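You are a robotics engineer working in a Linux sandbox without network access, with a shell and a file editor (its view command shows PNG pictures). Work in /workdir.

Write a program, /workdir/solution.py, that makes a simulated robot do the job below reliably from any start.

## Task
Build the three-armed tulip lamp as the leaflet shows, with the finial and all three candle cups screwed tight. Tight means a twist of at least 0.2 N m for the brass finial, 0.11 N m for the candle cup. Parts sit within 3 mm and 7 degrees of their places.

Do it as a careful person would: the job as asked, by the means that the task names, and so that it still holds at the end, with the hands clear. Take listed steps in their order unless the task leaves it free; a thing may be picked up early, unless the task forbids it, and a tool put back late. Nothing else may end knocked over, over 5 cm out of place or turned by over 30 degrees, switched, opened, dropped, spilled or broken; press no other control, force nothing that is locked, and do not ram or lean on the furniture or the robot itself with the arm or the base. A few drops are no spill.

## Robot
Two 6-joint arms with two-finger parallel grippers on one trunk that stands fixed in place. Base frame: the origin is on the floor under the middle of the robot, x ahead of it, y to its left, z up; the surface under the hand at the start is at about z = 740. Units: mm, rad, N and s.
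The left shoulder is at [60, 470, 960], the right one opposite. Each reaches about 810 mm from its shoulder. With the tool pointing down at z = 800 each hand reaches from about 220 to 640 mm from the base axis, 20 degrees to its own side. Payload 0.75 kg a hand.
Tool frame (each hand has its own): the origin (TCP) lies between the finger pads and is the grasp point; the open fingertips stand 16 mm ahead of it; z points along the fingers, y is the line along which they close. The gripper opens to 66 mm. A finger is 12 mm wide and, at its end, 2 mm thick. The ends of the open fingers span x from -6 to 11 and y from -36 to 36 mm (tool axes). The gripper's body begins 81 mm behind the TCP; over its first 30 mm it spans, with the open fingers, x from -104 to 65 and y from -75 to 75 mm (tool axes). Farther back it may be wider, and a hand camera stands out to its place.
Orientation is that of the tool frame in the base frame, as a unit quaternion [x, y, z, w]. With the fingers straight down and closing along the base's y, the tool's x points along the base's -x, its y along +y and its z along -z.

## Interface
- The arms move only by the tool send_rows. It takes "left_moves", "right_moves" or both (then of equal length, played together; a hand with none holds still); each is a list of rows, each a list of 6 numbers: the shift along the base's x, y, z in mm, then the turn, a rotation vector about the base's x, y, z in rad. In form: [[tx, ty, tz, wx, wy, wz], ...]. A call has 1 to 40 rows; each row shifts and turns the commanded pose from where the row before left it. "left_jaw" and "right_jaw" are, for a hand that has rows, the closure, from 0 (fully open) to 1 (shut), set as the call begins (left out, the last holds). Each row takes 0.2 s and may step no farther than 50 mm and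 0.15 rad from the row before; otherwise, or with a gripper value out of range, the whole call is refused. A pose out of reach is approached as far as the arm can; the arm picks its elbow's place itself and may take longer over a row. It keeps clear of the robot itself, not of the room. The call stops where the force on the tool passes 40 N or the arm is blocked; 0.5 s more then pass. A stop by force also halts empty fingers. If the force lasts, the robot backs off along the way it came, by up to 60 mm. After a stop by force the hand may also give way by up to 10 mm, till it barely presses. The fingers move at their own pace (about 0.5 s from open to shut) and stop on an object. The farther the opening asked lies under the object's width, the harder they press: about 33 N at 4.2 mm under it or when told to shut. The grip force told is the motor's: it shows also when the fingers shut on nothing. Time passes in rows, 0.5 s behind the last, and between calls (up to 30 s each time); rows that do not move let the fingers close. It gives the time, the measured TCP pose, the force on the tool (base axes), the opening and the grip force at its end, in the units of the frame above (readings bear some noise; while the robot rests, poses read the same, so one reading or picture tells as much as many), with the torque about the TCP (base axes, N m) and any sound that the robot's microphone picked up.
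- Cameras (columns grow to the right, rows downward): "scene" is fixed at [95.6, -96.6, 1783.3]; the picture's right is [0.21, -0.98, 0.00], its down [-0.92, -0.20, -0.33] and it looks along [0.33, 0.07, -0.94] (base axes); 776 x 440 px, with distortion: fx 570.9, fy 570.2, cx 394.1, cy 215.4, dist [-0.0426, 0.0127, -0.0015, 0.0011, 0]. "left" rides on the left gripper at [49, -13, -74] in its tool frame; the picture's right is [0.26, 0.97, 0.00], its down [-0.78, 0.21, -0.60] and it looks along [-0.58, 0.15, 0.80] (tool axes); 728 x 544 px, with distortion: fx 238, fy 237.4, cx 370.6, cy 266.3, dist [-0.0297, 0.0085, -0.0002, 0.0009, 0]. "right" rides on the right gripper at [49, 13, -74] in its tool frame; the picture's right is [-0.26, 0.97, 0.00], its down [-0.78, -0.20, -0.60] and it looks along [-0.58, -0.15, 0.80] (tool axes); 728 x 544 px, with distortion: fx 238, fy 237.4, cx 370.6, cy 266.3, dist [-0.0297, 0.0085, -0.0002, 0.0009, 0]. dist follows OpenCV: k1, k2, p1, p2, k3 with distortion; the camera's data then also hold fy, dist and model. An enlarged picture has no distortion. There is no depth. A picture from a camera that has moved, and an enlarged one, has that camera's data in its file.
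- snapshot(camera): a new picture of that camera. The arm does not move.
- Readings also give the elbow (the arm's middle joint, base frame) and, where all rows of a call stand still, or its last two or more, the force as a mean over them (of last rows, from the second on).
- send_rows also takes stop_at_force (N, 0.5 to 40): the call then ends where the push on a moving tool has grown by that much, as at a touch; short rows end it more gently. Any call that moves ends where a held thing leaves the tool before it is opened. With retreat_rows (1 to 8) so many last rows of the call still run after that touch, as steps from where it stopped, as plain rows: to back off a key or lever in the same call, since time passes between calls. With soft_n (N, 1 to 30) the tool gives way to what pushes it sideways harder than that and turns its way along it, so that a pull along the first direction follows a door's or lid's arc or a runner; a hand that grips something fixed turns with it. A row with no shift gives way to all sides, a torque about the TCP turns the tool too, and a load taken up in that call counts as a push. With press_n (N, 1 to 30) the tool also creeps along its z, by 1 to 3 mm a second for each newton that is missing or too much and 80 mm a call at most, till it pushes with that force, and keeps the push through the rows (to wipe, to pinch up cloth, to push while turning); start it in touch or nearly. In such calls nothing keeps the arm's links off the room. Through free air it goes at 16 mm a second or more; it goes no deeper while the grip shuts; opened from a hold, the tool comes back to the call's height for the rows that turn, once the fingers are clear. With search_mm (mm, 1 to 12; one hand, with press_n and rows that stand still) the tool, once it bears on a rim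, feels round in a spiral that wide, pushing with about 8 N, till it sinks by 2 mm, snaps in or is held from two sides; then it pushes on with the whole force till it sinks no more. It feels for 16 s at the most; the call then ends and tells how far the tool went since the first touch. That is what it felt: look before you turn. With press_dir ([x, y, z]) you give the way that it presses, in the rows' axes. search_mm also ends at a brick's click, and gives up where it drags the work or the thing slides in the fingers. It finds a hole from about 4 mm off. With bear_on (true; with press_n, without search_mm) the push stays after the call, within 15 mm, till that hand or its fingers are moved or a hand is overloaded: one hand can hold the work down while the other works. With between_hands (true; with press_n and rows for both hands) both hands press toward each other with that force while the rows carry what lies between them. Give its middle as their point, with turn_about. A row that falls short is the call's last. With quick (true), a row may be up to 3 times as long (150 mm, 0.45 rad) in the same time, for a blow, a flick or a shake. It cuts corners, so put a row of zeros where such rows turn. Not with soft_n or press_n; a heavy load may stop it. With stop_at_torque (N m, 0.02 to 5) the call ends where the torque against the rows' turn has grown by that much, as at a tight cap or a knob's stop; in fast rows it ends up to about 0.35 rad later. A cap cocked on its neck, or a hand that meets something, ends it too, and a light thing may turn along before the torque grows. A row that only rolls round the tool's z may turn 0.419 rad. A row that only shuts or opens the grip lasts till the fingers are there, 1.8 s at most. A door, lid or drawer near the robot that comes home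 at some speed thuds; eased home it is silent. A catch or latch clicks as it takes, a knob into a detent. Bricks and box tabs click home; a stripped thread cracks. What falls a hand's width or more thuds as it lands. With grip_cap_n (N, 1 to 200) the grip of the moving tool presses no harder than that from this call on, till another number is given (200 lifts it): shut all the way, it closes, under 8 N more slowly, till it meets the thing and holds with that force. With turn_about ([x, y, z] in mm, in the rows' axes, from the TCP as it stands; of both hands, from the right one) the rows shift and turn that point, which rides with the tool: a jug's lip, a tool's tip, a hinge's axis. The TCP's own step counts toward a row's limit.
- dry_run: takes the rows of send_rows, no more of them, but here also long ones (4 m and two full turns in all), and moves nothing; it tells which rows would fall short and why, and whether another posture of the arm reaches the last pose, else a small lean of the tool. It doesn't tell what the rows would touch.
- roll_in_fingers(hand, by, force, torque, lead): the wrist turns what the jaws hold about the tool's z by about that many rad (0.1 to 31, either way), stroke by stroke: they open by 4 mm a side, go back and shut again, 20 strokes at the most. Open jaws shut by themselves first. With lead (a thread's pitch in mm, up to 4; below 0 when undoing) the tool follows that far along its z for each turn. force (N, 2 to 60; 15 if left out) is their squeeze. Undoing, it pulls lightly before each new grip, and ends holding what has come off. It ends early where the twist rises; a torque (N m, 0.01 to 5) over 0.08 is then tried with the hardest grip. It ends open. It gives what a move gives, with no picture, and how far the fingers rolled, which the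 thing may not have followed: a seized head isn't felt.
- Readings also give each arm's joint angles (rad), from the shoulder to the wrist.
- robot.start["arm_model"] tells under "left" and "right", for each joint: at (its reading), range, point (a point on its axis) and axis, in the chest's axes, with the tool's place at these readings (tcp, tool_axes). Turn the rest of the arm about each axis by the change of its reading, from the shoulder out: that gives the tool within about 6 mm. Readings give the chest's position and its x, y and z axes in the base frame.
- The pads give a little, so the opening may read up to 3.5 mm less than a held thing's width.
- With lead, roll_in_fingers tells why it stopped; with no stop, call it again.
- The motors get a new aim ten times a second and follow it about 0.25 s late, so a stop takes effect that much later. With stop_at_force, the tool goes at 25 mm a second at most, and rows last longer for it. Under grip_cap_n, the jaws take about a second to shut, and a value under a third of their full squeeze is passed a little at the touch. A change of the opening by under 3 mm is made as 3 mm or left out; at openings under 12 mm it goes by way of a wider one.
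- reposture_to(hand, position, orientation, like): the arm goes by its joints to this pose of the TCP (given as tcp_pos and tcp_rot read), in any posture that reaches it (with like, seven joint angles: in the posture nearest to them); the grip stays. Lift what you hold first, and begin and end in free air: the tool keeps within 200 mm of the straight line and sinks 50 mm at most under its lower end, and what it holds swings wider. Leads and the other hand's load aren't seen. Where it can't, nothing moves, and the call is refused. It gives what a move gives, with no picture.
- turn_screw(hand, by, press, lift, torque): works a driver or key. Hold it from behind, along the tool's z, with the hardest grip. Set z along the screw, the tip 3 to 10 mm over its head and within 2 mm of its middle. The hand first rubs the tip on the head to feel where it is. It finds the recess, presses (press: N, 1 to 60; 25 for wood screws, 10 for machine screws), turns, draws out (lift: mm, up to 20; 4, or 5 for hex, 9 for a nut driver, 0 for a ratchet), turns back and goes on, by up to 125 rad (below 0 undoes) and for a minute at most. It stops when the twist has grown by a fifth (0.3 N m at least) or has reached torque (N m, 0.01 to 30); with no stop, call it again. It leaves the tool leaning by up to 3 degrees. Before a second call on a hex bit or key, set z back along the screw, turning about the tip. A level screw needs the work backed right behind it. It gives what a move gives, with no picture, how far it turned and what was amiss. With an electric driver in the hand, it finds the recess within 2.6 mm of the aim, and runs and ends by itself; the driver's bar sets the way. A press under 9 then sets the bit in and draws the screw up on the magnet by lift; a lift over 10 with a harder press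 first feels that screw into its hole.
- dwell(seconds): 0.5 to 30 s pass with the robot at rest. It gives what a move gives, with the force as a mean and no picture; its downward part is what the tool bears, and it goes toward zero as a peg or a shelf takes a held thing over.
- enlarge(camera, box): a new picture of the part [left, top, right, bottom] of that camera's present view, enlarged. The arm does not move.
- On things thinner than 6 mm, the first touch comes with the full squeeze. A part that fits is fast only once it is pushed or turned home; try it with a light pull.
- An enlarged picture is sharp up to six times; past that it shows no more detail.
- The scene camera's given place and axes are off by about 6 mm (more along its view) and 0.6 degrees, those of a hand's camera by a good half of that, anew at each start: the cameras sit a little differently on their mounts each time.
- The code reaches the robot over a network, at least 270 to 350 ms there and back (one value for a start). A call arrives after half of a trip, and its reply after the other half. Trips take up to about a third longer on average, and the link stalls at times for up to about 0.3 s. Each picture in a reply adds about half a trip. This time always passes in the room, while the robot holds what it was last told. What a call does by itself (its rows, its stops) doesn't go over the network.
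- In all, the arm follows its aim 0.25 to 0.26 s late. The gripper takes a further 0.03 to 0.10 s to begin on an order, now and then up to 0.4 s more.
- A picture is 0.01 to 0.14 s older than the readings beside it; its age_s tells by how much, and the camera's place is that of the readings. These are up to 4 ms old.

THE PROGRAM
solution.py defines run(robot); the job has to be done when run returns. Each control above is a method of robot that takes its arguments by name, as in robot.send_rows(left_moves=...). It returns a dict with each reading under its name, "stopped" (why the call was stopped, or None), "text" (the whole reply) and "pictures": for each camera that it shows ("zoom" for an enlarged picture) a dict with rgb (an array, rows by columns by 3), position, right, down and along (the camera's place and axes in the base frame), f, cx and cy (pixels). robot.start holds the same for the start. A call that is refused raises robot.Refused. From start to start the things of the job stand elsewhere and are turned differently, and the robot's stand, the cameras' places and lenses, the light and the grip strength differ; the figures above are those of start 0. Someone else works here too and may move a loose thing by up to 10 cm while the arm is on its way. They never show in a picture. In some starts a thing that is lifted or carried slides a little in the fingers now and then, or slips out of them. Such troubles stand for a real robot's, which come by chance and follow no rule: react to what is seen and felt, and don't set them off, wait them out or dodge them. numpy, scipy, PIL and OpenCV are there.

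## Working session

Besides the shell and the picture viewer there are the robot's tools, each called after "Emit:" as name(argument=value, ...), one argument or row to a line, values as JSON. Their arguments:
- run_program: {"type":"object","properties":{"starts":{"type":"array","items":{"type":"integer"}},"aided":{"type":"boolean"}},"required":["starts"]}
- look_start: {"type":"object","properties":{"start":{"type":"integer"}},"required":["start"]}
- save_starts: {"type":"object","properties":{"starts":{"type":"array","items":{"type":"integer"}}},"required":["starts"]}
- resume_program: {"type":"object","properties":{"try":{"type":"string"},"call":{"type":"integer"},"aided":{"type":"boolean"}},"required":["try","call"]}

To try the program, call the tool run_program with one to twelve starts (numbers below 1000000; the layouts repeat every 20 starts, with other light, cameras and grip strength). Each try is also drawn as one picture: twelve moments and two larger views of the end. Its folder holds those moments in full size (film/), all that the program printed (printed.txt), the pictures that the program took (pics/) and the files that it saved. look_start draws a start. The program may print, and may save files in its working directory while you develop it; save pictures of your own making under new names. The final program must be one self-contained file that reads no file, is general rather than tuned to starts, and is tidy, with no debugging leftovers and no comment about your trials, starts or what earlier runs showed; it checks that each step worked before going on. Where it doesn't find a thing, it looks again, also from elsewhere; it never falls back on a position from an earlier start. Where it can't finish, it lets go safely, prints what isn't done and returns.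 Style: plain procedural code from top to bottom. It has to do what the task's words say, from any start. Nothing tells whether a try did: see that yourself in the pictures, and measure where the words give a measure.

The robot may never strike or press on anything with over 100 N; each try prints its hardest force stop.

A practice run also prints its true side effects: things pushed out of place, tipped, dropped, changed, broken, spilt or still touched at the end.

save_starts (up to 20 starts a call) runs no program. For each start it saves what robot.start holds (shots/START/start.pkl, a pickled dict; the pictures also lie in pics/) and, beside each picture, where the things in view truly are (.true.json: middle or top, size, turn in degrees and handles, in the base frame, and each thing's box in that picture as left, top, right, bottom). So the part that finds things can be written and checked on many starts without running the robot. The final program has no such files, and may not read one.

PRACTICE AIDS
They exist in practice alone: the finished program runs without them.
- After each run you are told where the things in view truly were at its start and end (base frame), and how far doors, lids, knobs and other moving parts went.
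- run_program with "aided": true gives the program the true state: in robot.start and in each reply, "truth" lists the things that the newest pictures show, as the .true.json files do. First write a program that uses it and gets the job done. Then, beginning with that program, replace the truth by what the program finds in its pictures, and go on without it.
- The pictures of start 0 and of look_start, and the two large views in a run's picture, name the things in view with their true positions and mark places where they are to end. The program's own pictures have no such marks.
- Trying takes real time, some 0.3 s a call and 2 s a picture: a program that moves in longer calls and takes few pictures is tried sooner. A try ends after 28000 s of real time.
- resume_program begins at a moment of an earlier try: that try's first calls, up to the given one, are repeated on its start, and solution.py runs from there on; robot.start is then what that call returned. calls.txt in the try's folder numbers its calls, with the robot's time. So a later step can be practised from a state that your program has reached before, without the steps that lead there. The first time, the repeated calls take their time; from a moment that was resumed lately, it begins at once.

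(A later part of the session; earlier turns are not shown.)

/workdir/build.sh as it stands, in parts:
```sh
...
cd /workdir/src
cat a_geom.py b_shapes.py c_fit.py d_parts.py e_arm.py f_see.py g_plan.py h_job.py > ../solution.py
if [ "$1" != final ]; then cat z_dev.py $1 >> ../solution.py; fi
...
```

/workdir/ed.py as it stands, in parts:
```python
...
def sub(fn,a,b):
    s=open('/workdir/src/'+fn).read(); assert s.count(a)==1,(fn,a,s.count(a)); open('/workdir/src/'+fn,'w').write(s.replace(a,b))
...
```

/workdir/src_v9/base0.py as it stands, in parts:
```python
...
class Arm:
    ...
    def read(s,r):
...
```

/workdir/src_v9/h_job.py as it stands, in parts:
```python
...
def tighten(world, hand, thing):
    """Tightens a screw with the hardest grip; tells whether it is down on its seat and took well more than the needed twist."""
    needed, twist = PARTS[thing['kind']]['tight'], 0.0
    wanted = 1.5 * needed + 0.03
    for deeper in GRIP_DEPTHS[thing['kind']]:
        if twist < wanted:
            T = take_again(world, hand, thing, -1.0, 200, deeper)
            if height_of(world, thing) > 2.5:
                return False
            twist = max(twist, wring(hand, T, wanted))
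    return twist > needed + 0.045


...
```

```bash
cd /workdir && ./build.sh final && python3 - <<'E'
import ast,re,collections
s=open('solution.py').read(); t=ast.parse(s)
names=collections.Counter(n.id for n in ast.walk(t) if isinstance(n,ast.Name) and isinstance(n.ctx,ast.Load))
for n in t.body:
    if isinstance(n,(ast.FunctionDef,ast.ClassDef)) and not names[n.name]: print('unused def',n.name)
    if isinstance(n,ast.Assign):
        for x in ast.walk(n.targets[0]):
            if isinstance(x,ast.Name) and not names[x.id]: print('unused',x.id)
    if isinstance(n,(ast.Import,ast.ImportFrom)):
        for a in n.names:
            if not names[(a.asname or a.name).split('.')[0]]: print('unused import',a.name)
for f in ast.walk(t):
    if isinstance(f,ast.FunctionDef):
        loads={n.id for n in ast.walk(f) if isinstance(n,ast.Name) and isinstance(n.ctx,ast.Load)}
        st={n.id for n in ast.walk(f) if isinstance(n,ast.Name) and isinstance(n.ctx,ast.Store)}|{a.arg for a in f.args.args}
        u=st-loads-{'_'}
        if u: print(f.name,u)
d=collections.Counter(n.name for n in t.body if isinstance(n,ast.FunctionDef)); print([k for k in d if d[k]>1], max(map(len,s.splitlines())))
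print(re.findall(r'.*(?:open\(|pickle|truth|start \d|trial).*',s))
E
cat src/a_geom.py | sed -n 1,40p; cat src/d_parts.py
```

```text
2235 solution.py
unused def run
[] 154
[]
"""Builds the three-armed tulip lamp.

The hands' cameras find the parts by fitting their outlines to the pictures, and each such fit also corrects the
arm that took the picture. The foot is slid to where both hands reach it. Then bead, hub, finial, arms, drip pans,
candle cups, candles and shades are fitted in the leaflet's order, each under a close look before and after.
The finial and the cups are run down their threads stroke by stroke and tightened by the twist felt in the wrist.
"""
from functools import lru_cache
from itertools import product

import cv2
import numpy as np
from scipy import ndimage
from scipy.interpolate import CubicSpline
from scipy.spatial import ConvexHull, cKDTree
from scipy.spatial.transform import Rotation

UP = np.array([0.0, 0.0, 1.0])
TABLE = 740.0
TABLE_COLOUR = np.array([104.0, 130.0, 112.0])
deg = np.radians


# ---------------------------------------------------------------- poses

def turn(v):
    """Rotation matrix of a rotation vector."""
    return cv2.Rodrigues(np.asarray(v, float))[0]


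def rotvec(R):
    return Rotation.from_matrix(R[:3, :3]).as_rotvec()


def pose(p=(0, 0, 0), R=np.eye(3)):
    T = np.eye(4)
    T[:3, :3], T[:3, 3] = R, p
    return T




# ---------------------------------------------------------------- the lamp's parts and the gripper

def corners(lo, hi):
    return np.array([(x, y, z) for x in (lo[0], hi[0]) for y in (lo[1], hi[1]) for z in (lo[2], hi[2])], float)


def foot_shape():
    body = lathe([(0, 0), (68, 0), (68, 4), (66, 7), (48, 12.6), (15, 25.5), (9.2, 36), (15, 45.5), (9, 53.7), (14, 58.5),
                  (14, 60), (4, 60), (4, 119), (3.88, 119.5), (3.88, 130), (3.05, 130.5), (3.05, 132), (0, 132)],
                 rings=(1, 10, 16), gap=1.5)
    return joined((body, pose()), (shape([ring(65, 7.2, 2), ring(66.3, 7.2, 2)]), pose()))


def bead_shape():
    half = [(4.5, 1.5), (6, 0), (12, 0), (14.5, 3), (17, 6), (18.4, 9), (18.95, 12)]
    return lathe(half + [(19, 14)] + [(r, 28 - z) for r, z in half[::-1]] + half[:1], rings=(0, 1, 2, 12, 13, 14))


def hub_shape():
    lo, hi = (13.7, -6.75, 0), (34.4, 6.75, 20)
    socket = joined((block(lo, hi, 0.45), pose()), (hull(corners((9, -5, 0), (13.7, 5, 19.5))), pose()),
                    (shape(rectangle((16.7, -3.3), (31.4, 3.3), 20, 0.8) + rectangle(lo, hi, 19.7, 1.2)), pose()))
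    body = lathe([(4.4, 0), (11, 0), (11, 32), (4.4, 32), (4.4, 0)], rings=(1, 2, 3))
    return joined((body, pose()), *[(socket, upright(0, 0, 0, deg(a))) for a in (0, 120, 240)])


def arm_shape():
    """The origin lies where the tenon meets the head; x points to the stud."""
    knots = np.array([(0.1, 10.7), (1.8, 14), (6.5, 22.5), (13, 25.3), (24.8, 21.4), (30.2, 10), (33, -1), (38.4, -9.8),
                      (51, -13), (67.7, -9.7), (70.9, 1), (70.8, 13)])
    length = np.r_[0, np.cumsum(np.linalg.norm(np.diff(knots, axis=0), axis=1))]
    curve = tube(CubicSpline(length, knots)(np.arange(0, length[-1], 1.2)), 4.7)
    collar = lathe([(0, 14.2), (6, 14.2), (9, 17), (9, 21), (2.9, 21), (2.9, 31.8), (1.95, 33), (0, 33)], rings=(2, 3, 6))
    return joined((block((-6.2, -2, -19), (6.2, 2, 0), 1.2), pose()), (block((-9.8, -5.4, 0), (9.8, 5.4, 11.7), 2.6), pose()),
                  (curve, pose()), (collar, pose((71, 0, 0))))


def shade_pieces():
    wall = [(0, 0), (17.5, 0), (17.5, 20), (19.8, 27), (24.3, 35), (27.4, 43), (27.5, 52), (25.8, 62), (24.8, 72), (25, 82), (26.6, 91)]
    glass = dict(lathe(wall, rings=(1,), gap=1.6), solids=lathe(wall + [(29.5, 99), (0, 99)])['solids'])
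    return [(glass, 'glass'), (shape([ring(28.7, 99.2), ring(27.75, 49.6, 3), ring(27.35, 55.5, 3)]), 'gilt')]


def grips(point, pad, width, cost=0.0, per_tilt=5.0, facings=(0,), tilts=(0, 10, -10, 20, -20, 30, 40), cants=(0,)):
    """Ways to hold a part by a point, where it is that wide, with the point pad of the tool.
    Each gives the tool's pose in the part's frame and how unwelcome it is."""
    ways = []
    for facing, tilt, cant in product(deg(facings), deg(tilts), deg(cants)):
        R = pointing_down(facing, tilt) @ turn((cant, 0, 0))
        ways.append(dict(pose=pose(point - R @ pad, R), pad=np.array(pad, float), width=width, least=0.94 * width - 3.5,
                         cost=cost + per_tilt * abs(tilt) + 10 * abs(cant) + 0.5 * abs(facing)))
    return ways


def slanted(point, pad, width, facings=(0,), slope=0.0):
    """Grips from the side, for a part that has fallen over; slope is how far it leans about its y axis at that point."""
    tilts = np.array([35, 40, 45, 50, 55, 60, 65, 75, 90, 105, 120, 125, 130, 135, 140, 145])
    return [dict(way, pose=pose(point, turn((0, deg(slope), 0))) @ way['pose'])
            for way in grips(np.zeros(3), pad, width, 25, 0, facings, np.r_[tilts, -tilts])]


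def part(pieces, count, side, ways, squeeze, entry, falls=(), push=5.0, period=0.0, thread=0.0, tight=0.0):
    """entry is the height over its seat at which a part first meets the lamp, and thread that at which its thread
    catches. falls are the turns in degrees by which it may fall over, push is how far the soft arm may be led past it
    to press it in, period the angle after which it looks the same (0 if it is round), and tight the twist it needs."""
    cloud = np.vstack([np.vstack([s['pairs'][:, :3], s['edges'][:, :3]]) for s, _ in pieces])
    cloud = cloud[np.isfinite(cloud).all(1)]
    cloud = cloud[np.unique(np.rint(cloud / 4), axis=0, return_index=True)[1]]
    middle = (cloud.min(0) + cloud.max(0)) / 2 * ((1, 0, 1) if period > np.pi else (0, 0, 1))
    return dict(items=[(s, material, pose()) for s, material in pieces], material=pieces[0][1], cloud=cloud, middle=middle,
                radius=np.linalg.norm((cloud - middle)[:, :2], axis=1).max(), count=count, side=side,
                grips=sorted(ways, key=lambda way: way['cost']), squeeze=squeeze, entry=entry,
                falls=[turn(deg(fall)) for fall in falls], push=push, period=period, thread=thread, tight=tight)


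def leans(*angles):
    return [(0, -angle, 0) for angle in angles]


FINIAL = dict(lathe([(0, 0), (9, 0), (9, 13), (6, 17), (11.9, 22.3), (11.9, 33.5), (2.05, 48), (0, 48)], rings=(1, 2, 6)), rough=0.4)
PAN = lathe([(3.4, 0), (16, 0), (27, 4), (27, 12), (24, 12), (24, 5.6), (13, 3), (3.4, 3), (3.4, 0)], rings=(1, 2, 3, 4, 5, 7))
CUP = lathe([(0, 0), (11, 0), (8.5, 9), (19, 13), (19, 16), (14, 16), (14, 36), (13, 38), (11.9, 38), (10.7, 37), (10.7, 16), (0, 16)],
            rings=(1, 3, 4, 5, 7, 8))
CANDLE = lathe([(0, 0), (8.5, 0), (10, 2), (10, 67.8), (8, 70), (0.7, 70), (0.7, 77.5), (0, 77.5)], rings=(3, 4))
GRIPS = {
    'foot': grips((0, 0, 74), (3, 0, 8), 8),
    'bead': grips((0, 0, 14), (3, 0, 8), 38) + slanted((0, 0, 14), (3.5, 0, 10), 38),
    'hub': grips((26, 0, 12), (3.5, 0, 7), 13.5, facings=(0, 180)) + slanted((27, 0, 12), (3.5, 0, 9), 13.5, (0, 180)),
    'finial': grips((0, 0, 28), (0, 0, 7), 24, per_tilt=15) + slanted((0, 0, 28), (3.5, 0, 10), 24),
    'arm': grips((3, 0, 7), (3.5, 0, 11.5), 10.5, facings=(0, 180))
    + grips((8, 0, 21), (3.5, 0, 11), 9.4, 14, facings=(0, 180), cants=(0, 10, -10, 20, -20))
    + slanted((31.5, 0, 4), (3.5, 0, 12.5), 9.4, (90, -90), -15),
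    'pan': grips((0, 0, 8.5), (3.5, 0, 11), 54) + slanted((0, 0, 6), (3.5, 0, 13), 54),
    'cup': grips((0, 0, 30), (0, 0, 7), 28, per_tilt=15) + slanted((0, 0, 30), (3.5, 0, 10), 28) + slanted((0, 0, 14.5), (3.5, 0, 9), 38),
    'candle': grips((0, 0, 50), (3, 0, 5), 20) + slanted((0, 0, 42), (3.5, 0, 11), 20),
    'shade': grips((0, 0, 99), (3, 0, 0), 57) + slanted((0, 0, 47), (3, 0, 6), 55),
}
# If the pads slip on the finial's knob, it is gripped again this much deeper, where their rear edges bite.
GRIP_DEPTHS = {'finial': (0, 5.5), 'cup': (0,)}
PARTS = {
    'foot': part([(foot_shape(), 'brass')], 1, 'right', GRIPS['foot'], 200, 0),
    'bead': part([(bead_shape(), 'turquoise')], 1, 'right', GRIPS['bead'], 25, 72, leans(90)),
    'hub': part([(hub_shape(), 'brass')], 1, 'right', GRIPS['hub'], 200, 44, leans(90, 135, 180), push=10, period=deg(120)),
    'finial': part([(FINIAL, 'brass')], 1, 'right', GRIPS['finial'], 25, 12, leans(86), thread=7, tight=0.2),
    'arm': part([(arm_shape(), 'brass')], 3, 'left', GRIPS['arm'], 200, 19, [(83, 0, 0), (-83, 0, 0)], push=18, period=deg(360)),
    'pan': part([(PAN, 'copper')], 3, 'left', GRIPS['pan'], 20, 12, leans(80, 180)),
    'cup': part([(CUP, 'brass')], 3, 'right', GRIPS['cup'], 25, 9, leans(58, 104, 180), thread=3, tight=0.11),
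    'candle': part([(CANDLE, 'wax')], 3, 'left', GRIPS['candle'], 15, 22, leans(90), push=8),
    'shade': part(shade_pieces(), 3, 'right', GRIPS['shade'], 15, 77, leans(89, 180)),
}
# The wooden racks, in the frame of a part that stands in them, and that frame's height.
RACKS = {'arm': (776.0, [corners((-11, -8, -26), (11, 8, -0.5)), corners((-15, -28, -36), (15, 28, -26))]),
         'candle': (745.0, [corners((-17, -17, -5), (17, 17, 17))])}
GRIPPER_BODY = [corners((-35, -75, -130), (35, 75, -81)), corners((-104, -32, -140), (65, 32, -81)),
                corners((35, -28, -95), (66, 28, -66)), corners((-40, -40, -230), (40, 40, -130))]


def finger_corners(width):
    """For each finger the corners of its tip, its waist and its root."""
    tip = [(-1.4, -0.1, 16), (8.85, -0.1, 16), (8.85, 0.8, 16), (-1.4, 0.8, 16)]
    waist = [(-15.5, 3.67, -25), (17, 3.67, -25), (17, 18.5, -25), (-15.5, 18.5, -25)]
    root = [(x, y, z) for x, z in ((-23, -52), (26, -52), (-16, -72), (20, -72)) for y in (6, 28)]
    return [[(np.array(P) + (0, width / 2, 0)) * (1, side, 1) for P in (tip, waist, root)] for side in (1, -1)]


def finger_items(width, T=np.eye(4)):
    items = []
    for tip, waist, root in finger_corners(width):
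        edges = [line(tip[0], waist[0]), line(tip[2], waist[2]), line(tip[0], tip[1], 0.5)]
        items.append((shape(edges, solids=hull(np.r_[tip, waist])['solids'] + hull(np.r_[waist, root])['solids']), 'black', T))
    return items


@lru_cache
def gripper_hulls(*widths):
    """The convex pieces of the gripper, as it opens from one width to the other: corners and face planes."""
    fingers = np.concatenate([[np.r_[tip, waist] for tip, waist, _ in finger_corners(width)] for width in widths], 1)
    roots = np.concatenate([[np.r_[waist, root] for _, waist, root in finger_corners(width)] for width in widths], 1)
    return [(P, np.unique(ConvexHull(P).equations.round(4), axis=0)) for P in (*GRIPPER_BODY, *fingers, *roots)]
```

```bash
cd /workdir && cat src/f_see.py
```

```text
# ---------------------------------------------------------------- keeping track of the things
# One Kalman filter holds the errors of both arms and the poses of all things, so that every
# picture places what it shows and calibrates the arm that took it. A thing is 'loose' on the
# table, 'built' into the lamp, or 'held'; the pose of a held thing is given in the tool's frame.
# A part that is taken out of its rack leaves a thing in the state 'rack' behind.

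ARM_SPREAD = np.array([0.012, 0.015, 0.015, 0.05, 0.06, 0.07, 15, 15, 15, 0.8, 0.8, 0.8, 0.003, 0.003, 0.003])
PLATFORM = ((-200, -620, 700), (170, 620, 826))
WORK_AREA = np.array([(184, -760), (760, 520)])


def new_world(robot):
    hands = {side: new_hand(robot, side, slice(15 * i, 15 * i + 15)) for i, side in enumerate(('left', 'right'))}
    doubt = np.diag(np.tile(ARM_SPREAD, 2) ** 2)
    for hand in hands.values():
        G = np.zeros((3, 30))
        G[:, hand['slot']] = error_steps(hand)[:3]
        doubt -= doubt @ G.T @ np.linalg.solve(G @ doubt @ G.T + 6 ** 2 * np.eye(3), G @ doubt)
    return dict(hands=hands, doubt=doubt, things=[], leaflet=[], site=None, turn='right', shifts=0)


def error_steps(hand):
    """How each of the arm's errors moves its tool."""
    T, J = forward(hand, hand['q'] + hand['error'][:6])
    return np.hstack([J, np.eye(6)[:, :3], both(T)])


def camera_pose(hand, tool=None):
    return (tool_pose(hand) if tool is None else tool) @ hand['mount']


def things_of(world, state, kind=None):
    return [thing for thing in world['things'] if thing['state'] == state and kind in (None, thing['kind'])]


def known(world, thing):
    return any(thing is other for other in world['things'])


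def standing(world):
    return things_of(world, 'loose') + things_of(world, 'built')


def fallen(T):
    return lean_of(T) > 0.4


def in_rack(thing):
    return thing['kind'] in RACKS and not fallen(thing['pose']) and abs(thing['pose'][2, 3] - RACKS[thing['kind']][0]) < 3.5


def cloud_of(thing):
    return carry(thing['pose'], PARTS[thing['kind']]['cloud'])


def middle_of(thing):
    return carry(thing['pose'], PARTS[thing['kind']]['middle'])


def enter(world, kind, state, T, spread, base=None):
    """Adds a thing that is known to within spread, either by itself or on a base that it moves with."""
    doubt, n = world['doubt'], len(world['doubt'])
    G = np.zeros((6, n))
    if base is not None:
        G[:, base['slot']] = lever(base['pose'][:3, 3], T[:3, 3])
    world['doubt'] = np.block([[doubt, doubt @ G.T], [G @ doubt, G @ doubt @ G.T + np.diag(np.square(spread))]])
    thing = dict(kind=kind, state=state, pose=T, slot=slice(n, n + 6))
    world['things'].append(thing)
    return thing


def forget(world, thing):
    world['things'] = [other for other in world['things'] if other is not thing]
    gone = thing['slot']
    world['doubt'] = np.delete(np.delete(world['doubt'], gone, 0), gone, 1)
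    for other in world['things']:
        if other['slot'].start > gone.start:
            other['slot'] = slice(other['slot'].start - 6, other['slot'].stop - 6)


def loosen(world, things, spread, about):
    """These things may have shifted and turned together about a point, by about spread."""
    G = np.zeros((len(world['doubt']), 6))
    for thing in things:
        G[thing['slot']] = lever(about, thing['pose'][:3, 3])
    world['doubt'] = world['doubt'] + G @ np.diag(np.square(spread)) @ G.T


def racks(world, kind=None):
    """The corners of the racks' blocks, each with the pose that it stands in."""
    stands = things_of(world, 'rack', kind) + [thing for thing in things_of(world, 'loose', kind) if in_rack(thing)]
    return [(P, thing['pose']) for thing in stands for P in RACKS[thing['kind']][1]]


def scenery(world, hand, tool=None, without=None):
    """Everything that may hide a thing from this hand's camera, in that camera's frame."""
    back, to_tool = inv(camera_pose(hand, tool)), inv(hand['mount'])
    items = finger_items(hand['width'], to_tool)
    items += [(hull(P), 'wood', back @ T) for P, T in racks(world) + [(corners(*PLATFORM), pose())]]
    placed = [(thing, back @ thing['pose']) for thing in standing(world)]
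    if hand['held']:
        placed.append((hand['held'], to_tool @ hand['held']['pose']))
    return items + [(s, m, T) for thing, T in placed if thing is not without for s, m, _ in PARTS[thing['kind']]['items']]


def photograph(world, hand, points=None, margin=10.0):
    """A new view: the whole picture, or enlarged around these points of the room."""
    robot, side = hand['robot'], hand['side']
    if points is None:
        picture = robot.snapshot(camera=side)['pictures'][side]
    else:
        lens, C = hand['lens'], carry(inv(camera_pose(hand)), points)
        uv = np.clip(project(lens, C), 0, lens['size'])
        scale = lens['f'] / max(np.median(C[:, 2]), 40)
        part_of = np.clip(((np.ptp(uv, axis=0) + 2 * margin * scale) / lens['size']).max(), max(0.2, scale / 7), 0.9)
        size = np.rint(part_of * lens['size'])
        corner = np.clip(np.rint((uv.min(0) + uv.max(0) - size) / 2), 0, lens['size'] - size)
        picture = robot.enlarge(camera=side, box=[int(v) for v in np.r_[corner, corner + size]])['pictures']['zoom']
    view = view_of(picture, hand['gains'])
    hand['q'] = inverse(hand, view['told'] @ inv(hand['told_mount']), hand['q'])[0]
    keep = np.exp(-np.linalg.norm((hand['q'] - hand['seen_at']) * (1, 1, 1, 0.5, 0.5, 0.3)))
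    hand['seen_at'] = hand['q']
    rest = slice(hand['slot'].start + 9, hand['slot'].stop)
    hand['error'][9:] *= keep
    world['doubt'][rest] *= keep
    world['doubt'][:, rest] *= keep
    world['doubt'][rest, rest] += (1 - keep ** 2) * np.diag(ARM_SPREAD[9:] ** 2)
    return view


def find_mount(hand, views):
    """The camera's true place on the gripper, from where it sees the fingers."""
    told, doubt = inv(hand['told_mount']), np.diag(np.square([3, 3, 4.5, 0.007, 0.007, 0.007]))
    results = [refine(view, finger_items(hand['width']), told, (), told, doubt, (16, 12, 8, 6, 4, 2, 1.3, 1)) for view in views]
    hand['mount'] = inv(max(results, key=lambda result: result['share'])['pose'])


def find_leaflet(view, camera):
    """Points on the leaflet, a white board that leans back from its lower edge on the table; none if it is not seen."""
    X = np.stack(np.meshgrid(np.arange(440, 800, 4.0), np.arange(-400, 560, 4.0), TABLE), -1)[:, :, 0]
    uv = project(view, carry(inv(camera), X))
    white = ((sample(likeness(view, 'wax'), uv) > 0.6) & in_picture(view, uv)).astype(np.uint8)
    board = cv2.morphologyEx(cv2.morphologyEx(white, cv2.MORPH_CLOSE, np.ones((3, 3))), cv2.MORPH_OPEN, np.ones((9, 3)))
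    table = sample(is_table(view['image']).astype(np.float32), uv)
    edge = X[:, 4:-1][(board[:, 5:] > board[:, 4:-1]) & (table[:, :-5] + table[:, 2:-3] > 0.5)]
    best = (25, None, None)
    for frame in (upright(*at, yaw) for at in edge for yaw in deg(np.arange(-20, 21))):
        P = carry(inv(frame), edge)
        on_line = P[abs(P[:, 0]) < 4, 1]
        if len(on_line) > best[0]:
            best = len(on_line), frame, on_line
    _, frame, on_line = best
    if frame is None:
        return []
    ends = np.percentile(on_line, [3, 97])
    P = box_cloud((-8, min(ends[0], ends[1] - 430), 0), (-8, max(ends[1], ends[0] + 430), 300), 14)
    return [carry(frame, P + np.outer(P[:, 2], (0.38, 0, 0)))]


def fit_noise(view, T, part):
    """What a fit of a part at the pose T is off by even in a perfect picture."""
    at = carry(T, part['middle'])
    along, distance = unit(at) @ T[:3, :3], np.linalg.norm(at)
    pixel = distance / view['f']
    blur = 0.06 + 0.3 * pixel
    noise = np.diag(np.square([blur] * 3 + [0.005 + 0.7 * blur / part['radius']] * 3))
    noise[:3, :3] += np.outer(along, along) * (distance * (0.002 + (0.02 + 0.9 * pixel) / part['radius'])) ** 2
    return lever(part['middle'], np.zeros(3)) @ noise @ lever(part['middle'], np.zeros(3)).T


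def match(world, hand, view, thing):
    """Fits a thing near where it is expected in the view."""
    part, T = PARTS[thing['kind']], thing['pose']
    expected = inv(hand['mount'] if thing['state'] == 'held' else camera_pose(hand)) @ T
    G = np.zeros((6, len(world['doubt'])))
    G[:, thing['slot']] = np.eye(6)
    if thing['state'] != 'held':
        G[:, hand['slot']] = -lever(tool_pose(hand)[:3, 3], T[:3, 3]) @ error_steps(hand)
    G = both(T).T @ G
    doubt = G @ world['doubt'] @ G.T + fit_noise(view, expected, part)
    result = best_fit(view, part['items'], part['middle'], expected, doubt, scenery(world, hand, without=thing))
    return dict(result, G=G, doubt=doubt)


def learn(world, result):
    hold = np.linalg.inv(result['doubt'])
    spread = world['doubt'] @ result['G'].T
    change = spread @ hold @ result['step']
    world['doubt'] -= spread @ (hold - hold @ np.linalg.solve(result['information'] + hold, hold)) @ spread.T
    world['doubt'] = (world['doubt'] + world['doubt'].T) / 2
    for hand in world['hands'].values():
        hand['error'] += change[hand['slot']]
    for thing in world['things']:
        thing['pose'] = moved(thing['pose'], change[thing['slot']])


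def observe(world, hand, view, thing, least=0.4):
    """Looks for a thing where it is expected and learns from it; tells whether it is there."""
    result = match(world, hand, view, thing)
    found = result['count'] >= 30 and result['share'] >= least and result['surprise'] < 6
    if found:
        learn(world, result)
    return found


def observe_moved(world, hand, view, thing, along, spread, about, least=0.35):
    """Like observe, for a thing that has most likely stayed put but may have moved by spread, along with others."""
    before, still = world['doubt'], match(world, hand, view, thing)
    loosen(world, along, spread, about)
    result = match(world, hand, view, thing)
    if result['share'] < still['share'] + 0.03 + 0.03 * result['surprise'] and still['surprise'] < 3.5:
        world['doubt'], result = before, still
    if result['count'] < 30 or result['share'] < least or result['surprise'] > 6:
        world['doubt'] = before
        return False
    learn(world, result)
    return True


def visible(world, hand, view, thing, tool=None):
    """The share of a thing's outline that is neither hidden nor outside the picture."""
    items, T = PARTS[thing['kind']]['items'], inv(camera_pose(hand, tool)) @ thing['pose']
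    if carry(T, PARTS[thing['kind']]['middle'])[2] < 40:
        return 0.0
    seen = sum(len(X) for _, X, _, _ in drawn(view, items, T, scenery(world, hand, tool, thing)))
    return seen and seen / sum(len(X) for _, X, _, _ in drawn(dict(view, f=1.0, centre=view['size'] / 2), items, T))


def review(world, hand, view):
    """Checks the things nearby against a whole picture, and forgets loose ones that an enlarged one doesn't show either."""
    eye = camera_pose(hand)[:3, 3]
    for thing in sorted(standing(world), key=lambda thing: np.linalg.norm(middle_of(thing) - eye)):
        if np.linalg.norm(middle_of(thing) - eye) < 380 and visible(world, hand, view, thing) > 0.7:
            if not observe(world, hand, view, thing, 0.3) and thing['state'] == 'loose':
                if not observe(world, hand, photograph(world, hand, cloud_of(thing), 20), thing, 0.33):
                    forget(world, thing)


def missing(world, kind):
    return PARTS[kind]['count'] - sum(thing['kind'] == kind and thing['state'] != 'rack' for thing in world['things'])


def resting(kind, R=np.eye(3)):
    """The pose of a part that rests on the table, turned by R, with its middle over the origin."""
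    part = PARTS[kind]
    return pose(np.r_[-(R @ part['middle'])[:2], TABLE - (part['cloud'] @ R[2]).min()], R)


def loose_spread(kind, T, propped=False):
    """How well the pose T of a loose part is known from a rough guess; a propped part rests on something else."""
    rise, lean = (7, 0.16) if propped else (1.5, 0.05) if fallen(T) else (0.5, 0.02) if kind in RACKS else (0.1, 0.002)
    return 20, 20, rise, lean, lean, 0.2 if fallen(T) or PARTS[kind]['period'] else 0.001


def on_table(point):
    return (point[:2] > WORK_AREA[0]).all() and (point[:2] < WORK_AREA[1]).all()


def guesses(world, hand, view, kind, stance, way):
    """Poses of a part that rests in this stance near where a line of sight points, each after its score."""
    part, camera, others = PARTS[kind], camera_pose(hand), scenery(world, hand)
    way, centre = camera[:3, :3] @ way, carry(stance, part['middle'])
    distance = (centre[2] - camera[2, 3]) / min(way[2], -0.01)
    at = camera[:3, 3] + distance * way
    if way[2] > -0.55 or distance > 420 or not on_table(at):
        return []
    radius = np.linalg.norm((carry(stance, part['cloud']) - centre)[:, :2], axis=1).max()
    out = []
    for yaw in np.arange(0, (part['period'] or 0.1) if abs(stance[2, 2]) > 0.99 else 2 * np.pi, deg(15)):
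        T = inv(camera) @ upright(*at, yaw) @ pose(-centre) @ stance
        for score, T in slide(view, part['items'], T, others, (12 + radius) * view['f'] / distance):
            middle = carry(camera @ T, part['middle']) - camera[:3, 3]
            middle = camera[:3, 3] + middle * (at[2] - camera[2, 3]) / middle[2]
            out.append((score, kind, upright(*middle, yaw) @ pose(-centre) @ stance))
    return [guess for guess in sorted(out, key=lambda guess: -guess[0])[:2] if guess[0] > 0.4 and vacant(world, *guess[1:])]


def stances(world, kind):
    """The ways in which a loose part may rest; once the work has begun, it may also have fallen over."""
    usual = pose((0, 0, RACKS[kind][0])) if kind in RACKS else resting(kind)
    return [usual] + [resting(kind, R) for R in PARTS[kind]['falls'] if world['site']]


def confirm(world, hand, view, candidates):
    """Tries candidates against an enlarged picture. The best is a new thing, which it gives, if it fits well and is in plain view."""
    plausible, props = [], [False, True] if world['site'] else [False]
    for _, kind, T in candidates:
        thing = enter(world, kind, 'loose', T, loose_spread(kind, T, props[-1]))
        result = match(world, hand, view, thing)
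        if result['share'] > 0.3:
            middle = middle_of(thing)
            plausible.append(dict(kind=kind, pose=upright(*middle, T[2, :3] @ result['step'][3:]) @ pose(-middle) @ T,
                                  plain=visible(world, hand, view, thing) > 0.6))
        forget(world, thing)
    if not any(guess['plain'] for guess in plausible):
        return None
    close, best = photograph(world, hand, np.vstack([cloud_of(guess) for guess in plausible]), 20), (0.43, dict(plain=False), None, None)
    for guess, propped in product(plausible, props):
        kind, T = guess['kind'], guess['pose']
        thing = enter(world, kind, 'loose', T, loose_spread(kind, T, propped))
        result = match(world, hand, close, thing)
        forget(world, thing)
        score, at = result['share'] - 0.04 * fallen(T) - 0.07 * propped - 0.08 * (kind == 'candle'), camera_pose(hand) @ result['pose']
        if result['surprise'] < 5 and result['count'] >= 60 and score > best[0] and vacant(world, kind, at):
            best = score, guess, propped, result
    _, guess, propped, result = best
    if not guess['plain']:
        return None
    thing = enter(world, guess['kind'], 'loose', guess['pose'], loose_spread(guess['kind'], guess['pose'], propped))
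    learn(world, result)
    return thing


def search(world, hand, view, kinds):
    """Looks in a whole picture for missing parts, wherever their colour shows and no known thing explains it."""
    for material in dict.fromkeys(PARTS[kind]['material'] for kind in kinds if missing(world, kind)):
        like = cv2.GaussianBlur(likeness(view, material), (0, 0), 4)
        seeds = np.argwhere((like == ndimage.maximum_filter(like, 25)) & (like > 0.4))
        mass = cv2.GaussianBlur(like, (0, 0), 15)
        used, tried = [], []
        for seed in seeds[np.argsort(-mass[tuple(seeds.T)])]:
            way = unit(ray(view, seed[::-1]))
            if any(np.linalg.norm(seed - other) < 14 for other in used):
                continue
            used.append(seed)
            known_items = [item for item in scenery(world, hand) if not world['site'] or item[1] in (material, 'black')]
            if blocked(np.zeros((1, 3)), way[None], solids_of(known_items), 5, 600, 0)[0]:
                continue
            candidates = [guess for kind in kinds if PARTS[kind]['material'] == material and missing(world, kind)
                          for stance in stances(world, kind) for guess in guesses(world, hand, view, kind, stance, way)]
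            candidates = [(score, kind, T) for score, kind, T in sorted(candidates, key=lambda guess: -guess[0])[:6 if world['site'] else 3]
                          if not any(kind == k and np.linalg.norm(difference(T, at) * SCALE / (1, 1, 1, 1, 1, 4)) < 8 for _, k, at in tried)]
            tried += candidates
            confirm(world, hand, view, candidates)


def vacant(world, kind, T):
    """Whether there is room for a part at the pose T among the known things. One of another colour may lie under it,
    and so may the skirt of the foot. What is white at or behind the leaflet is the leaflet."""
    middle = carry(T, PARTS[kind]['middle'])
    if kind == 'candle' and any(((abs(P[:, 1] - middle[1]) < 25) & (P[:, 0] < middle[0] - 6)).any() for P in world['leaflet']):
        return False
    for thing in standing(world):
        if thing['pose'][2, 3] < TABLE + 60 and (PARTS[thing['kind']]['material'] == PARTS[kind]['material'] or not world['site']):
            apart = np.linalg.norm((middle_of(thing) - middle)[:2])
            on_skirt = thing['state'] == 'built' and kind == 'arm' and apart > 35
            if apart < 22 or np.linalg.norm(cloud_of(thing) - middle, axis=1).min() < 14 and not on_skirt:
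                return False
    return on_table(middle)
```

```bash
cd /workdir && python3 - <<'E'
from ed import *
sub('h_job.py',"""    return twist > needed + 0.045
""","""    print(f"The {thing['kind']} takes a twist of {twist:.2f} N m.")
    return twist > needed + 0.045
""")
E
./build.sh final && rm -rf src_v9 && cp -r src src_v9 && cp solution.py final_v9.py && md5sum solution.py
```

```text
2236 solution.py
993295ebf43dfb0b1b9b7f585b455d80  solution.py
```

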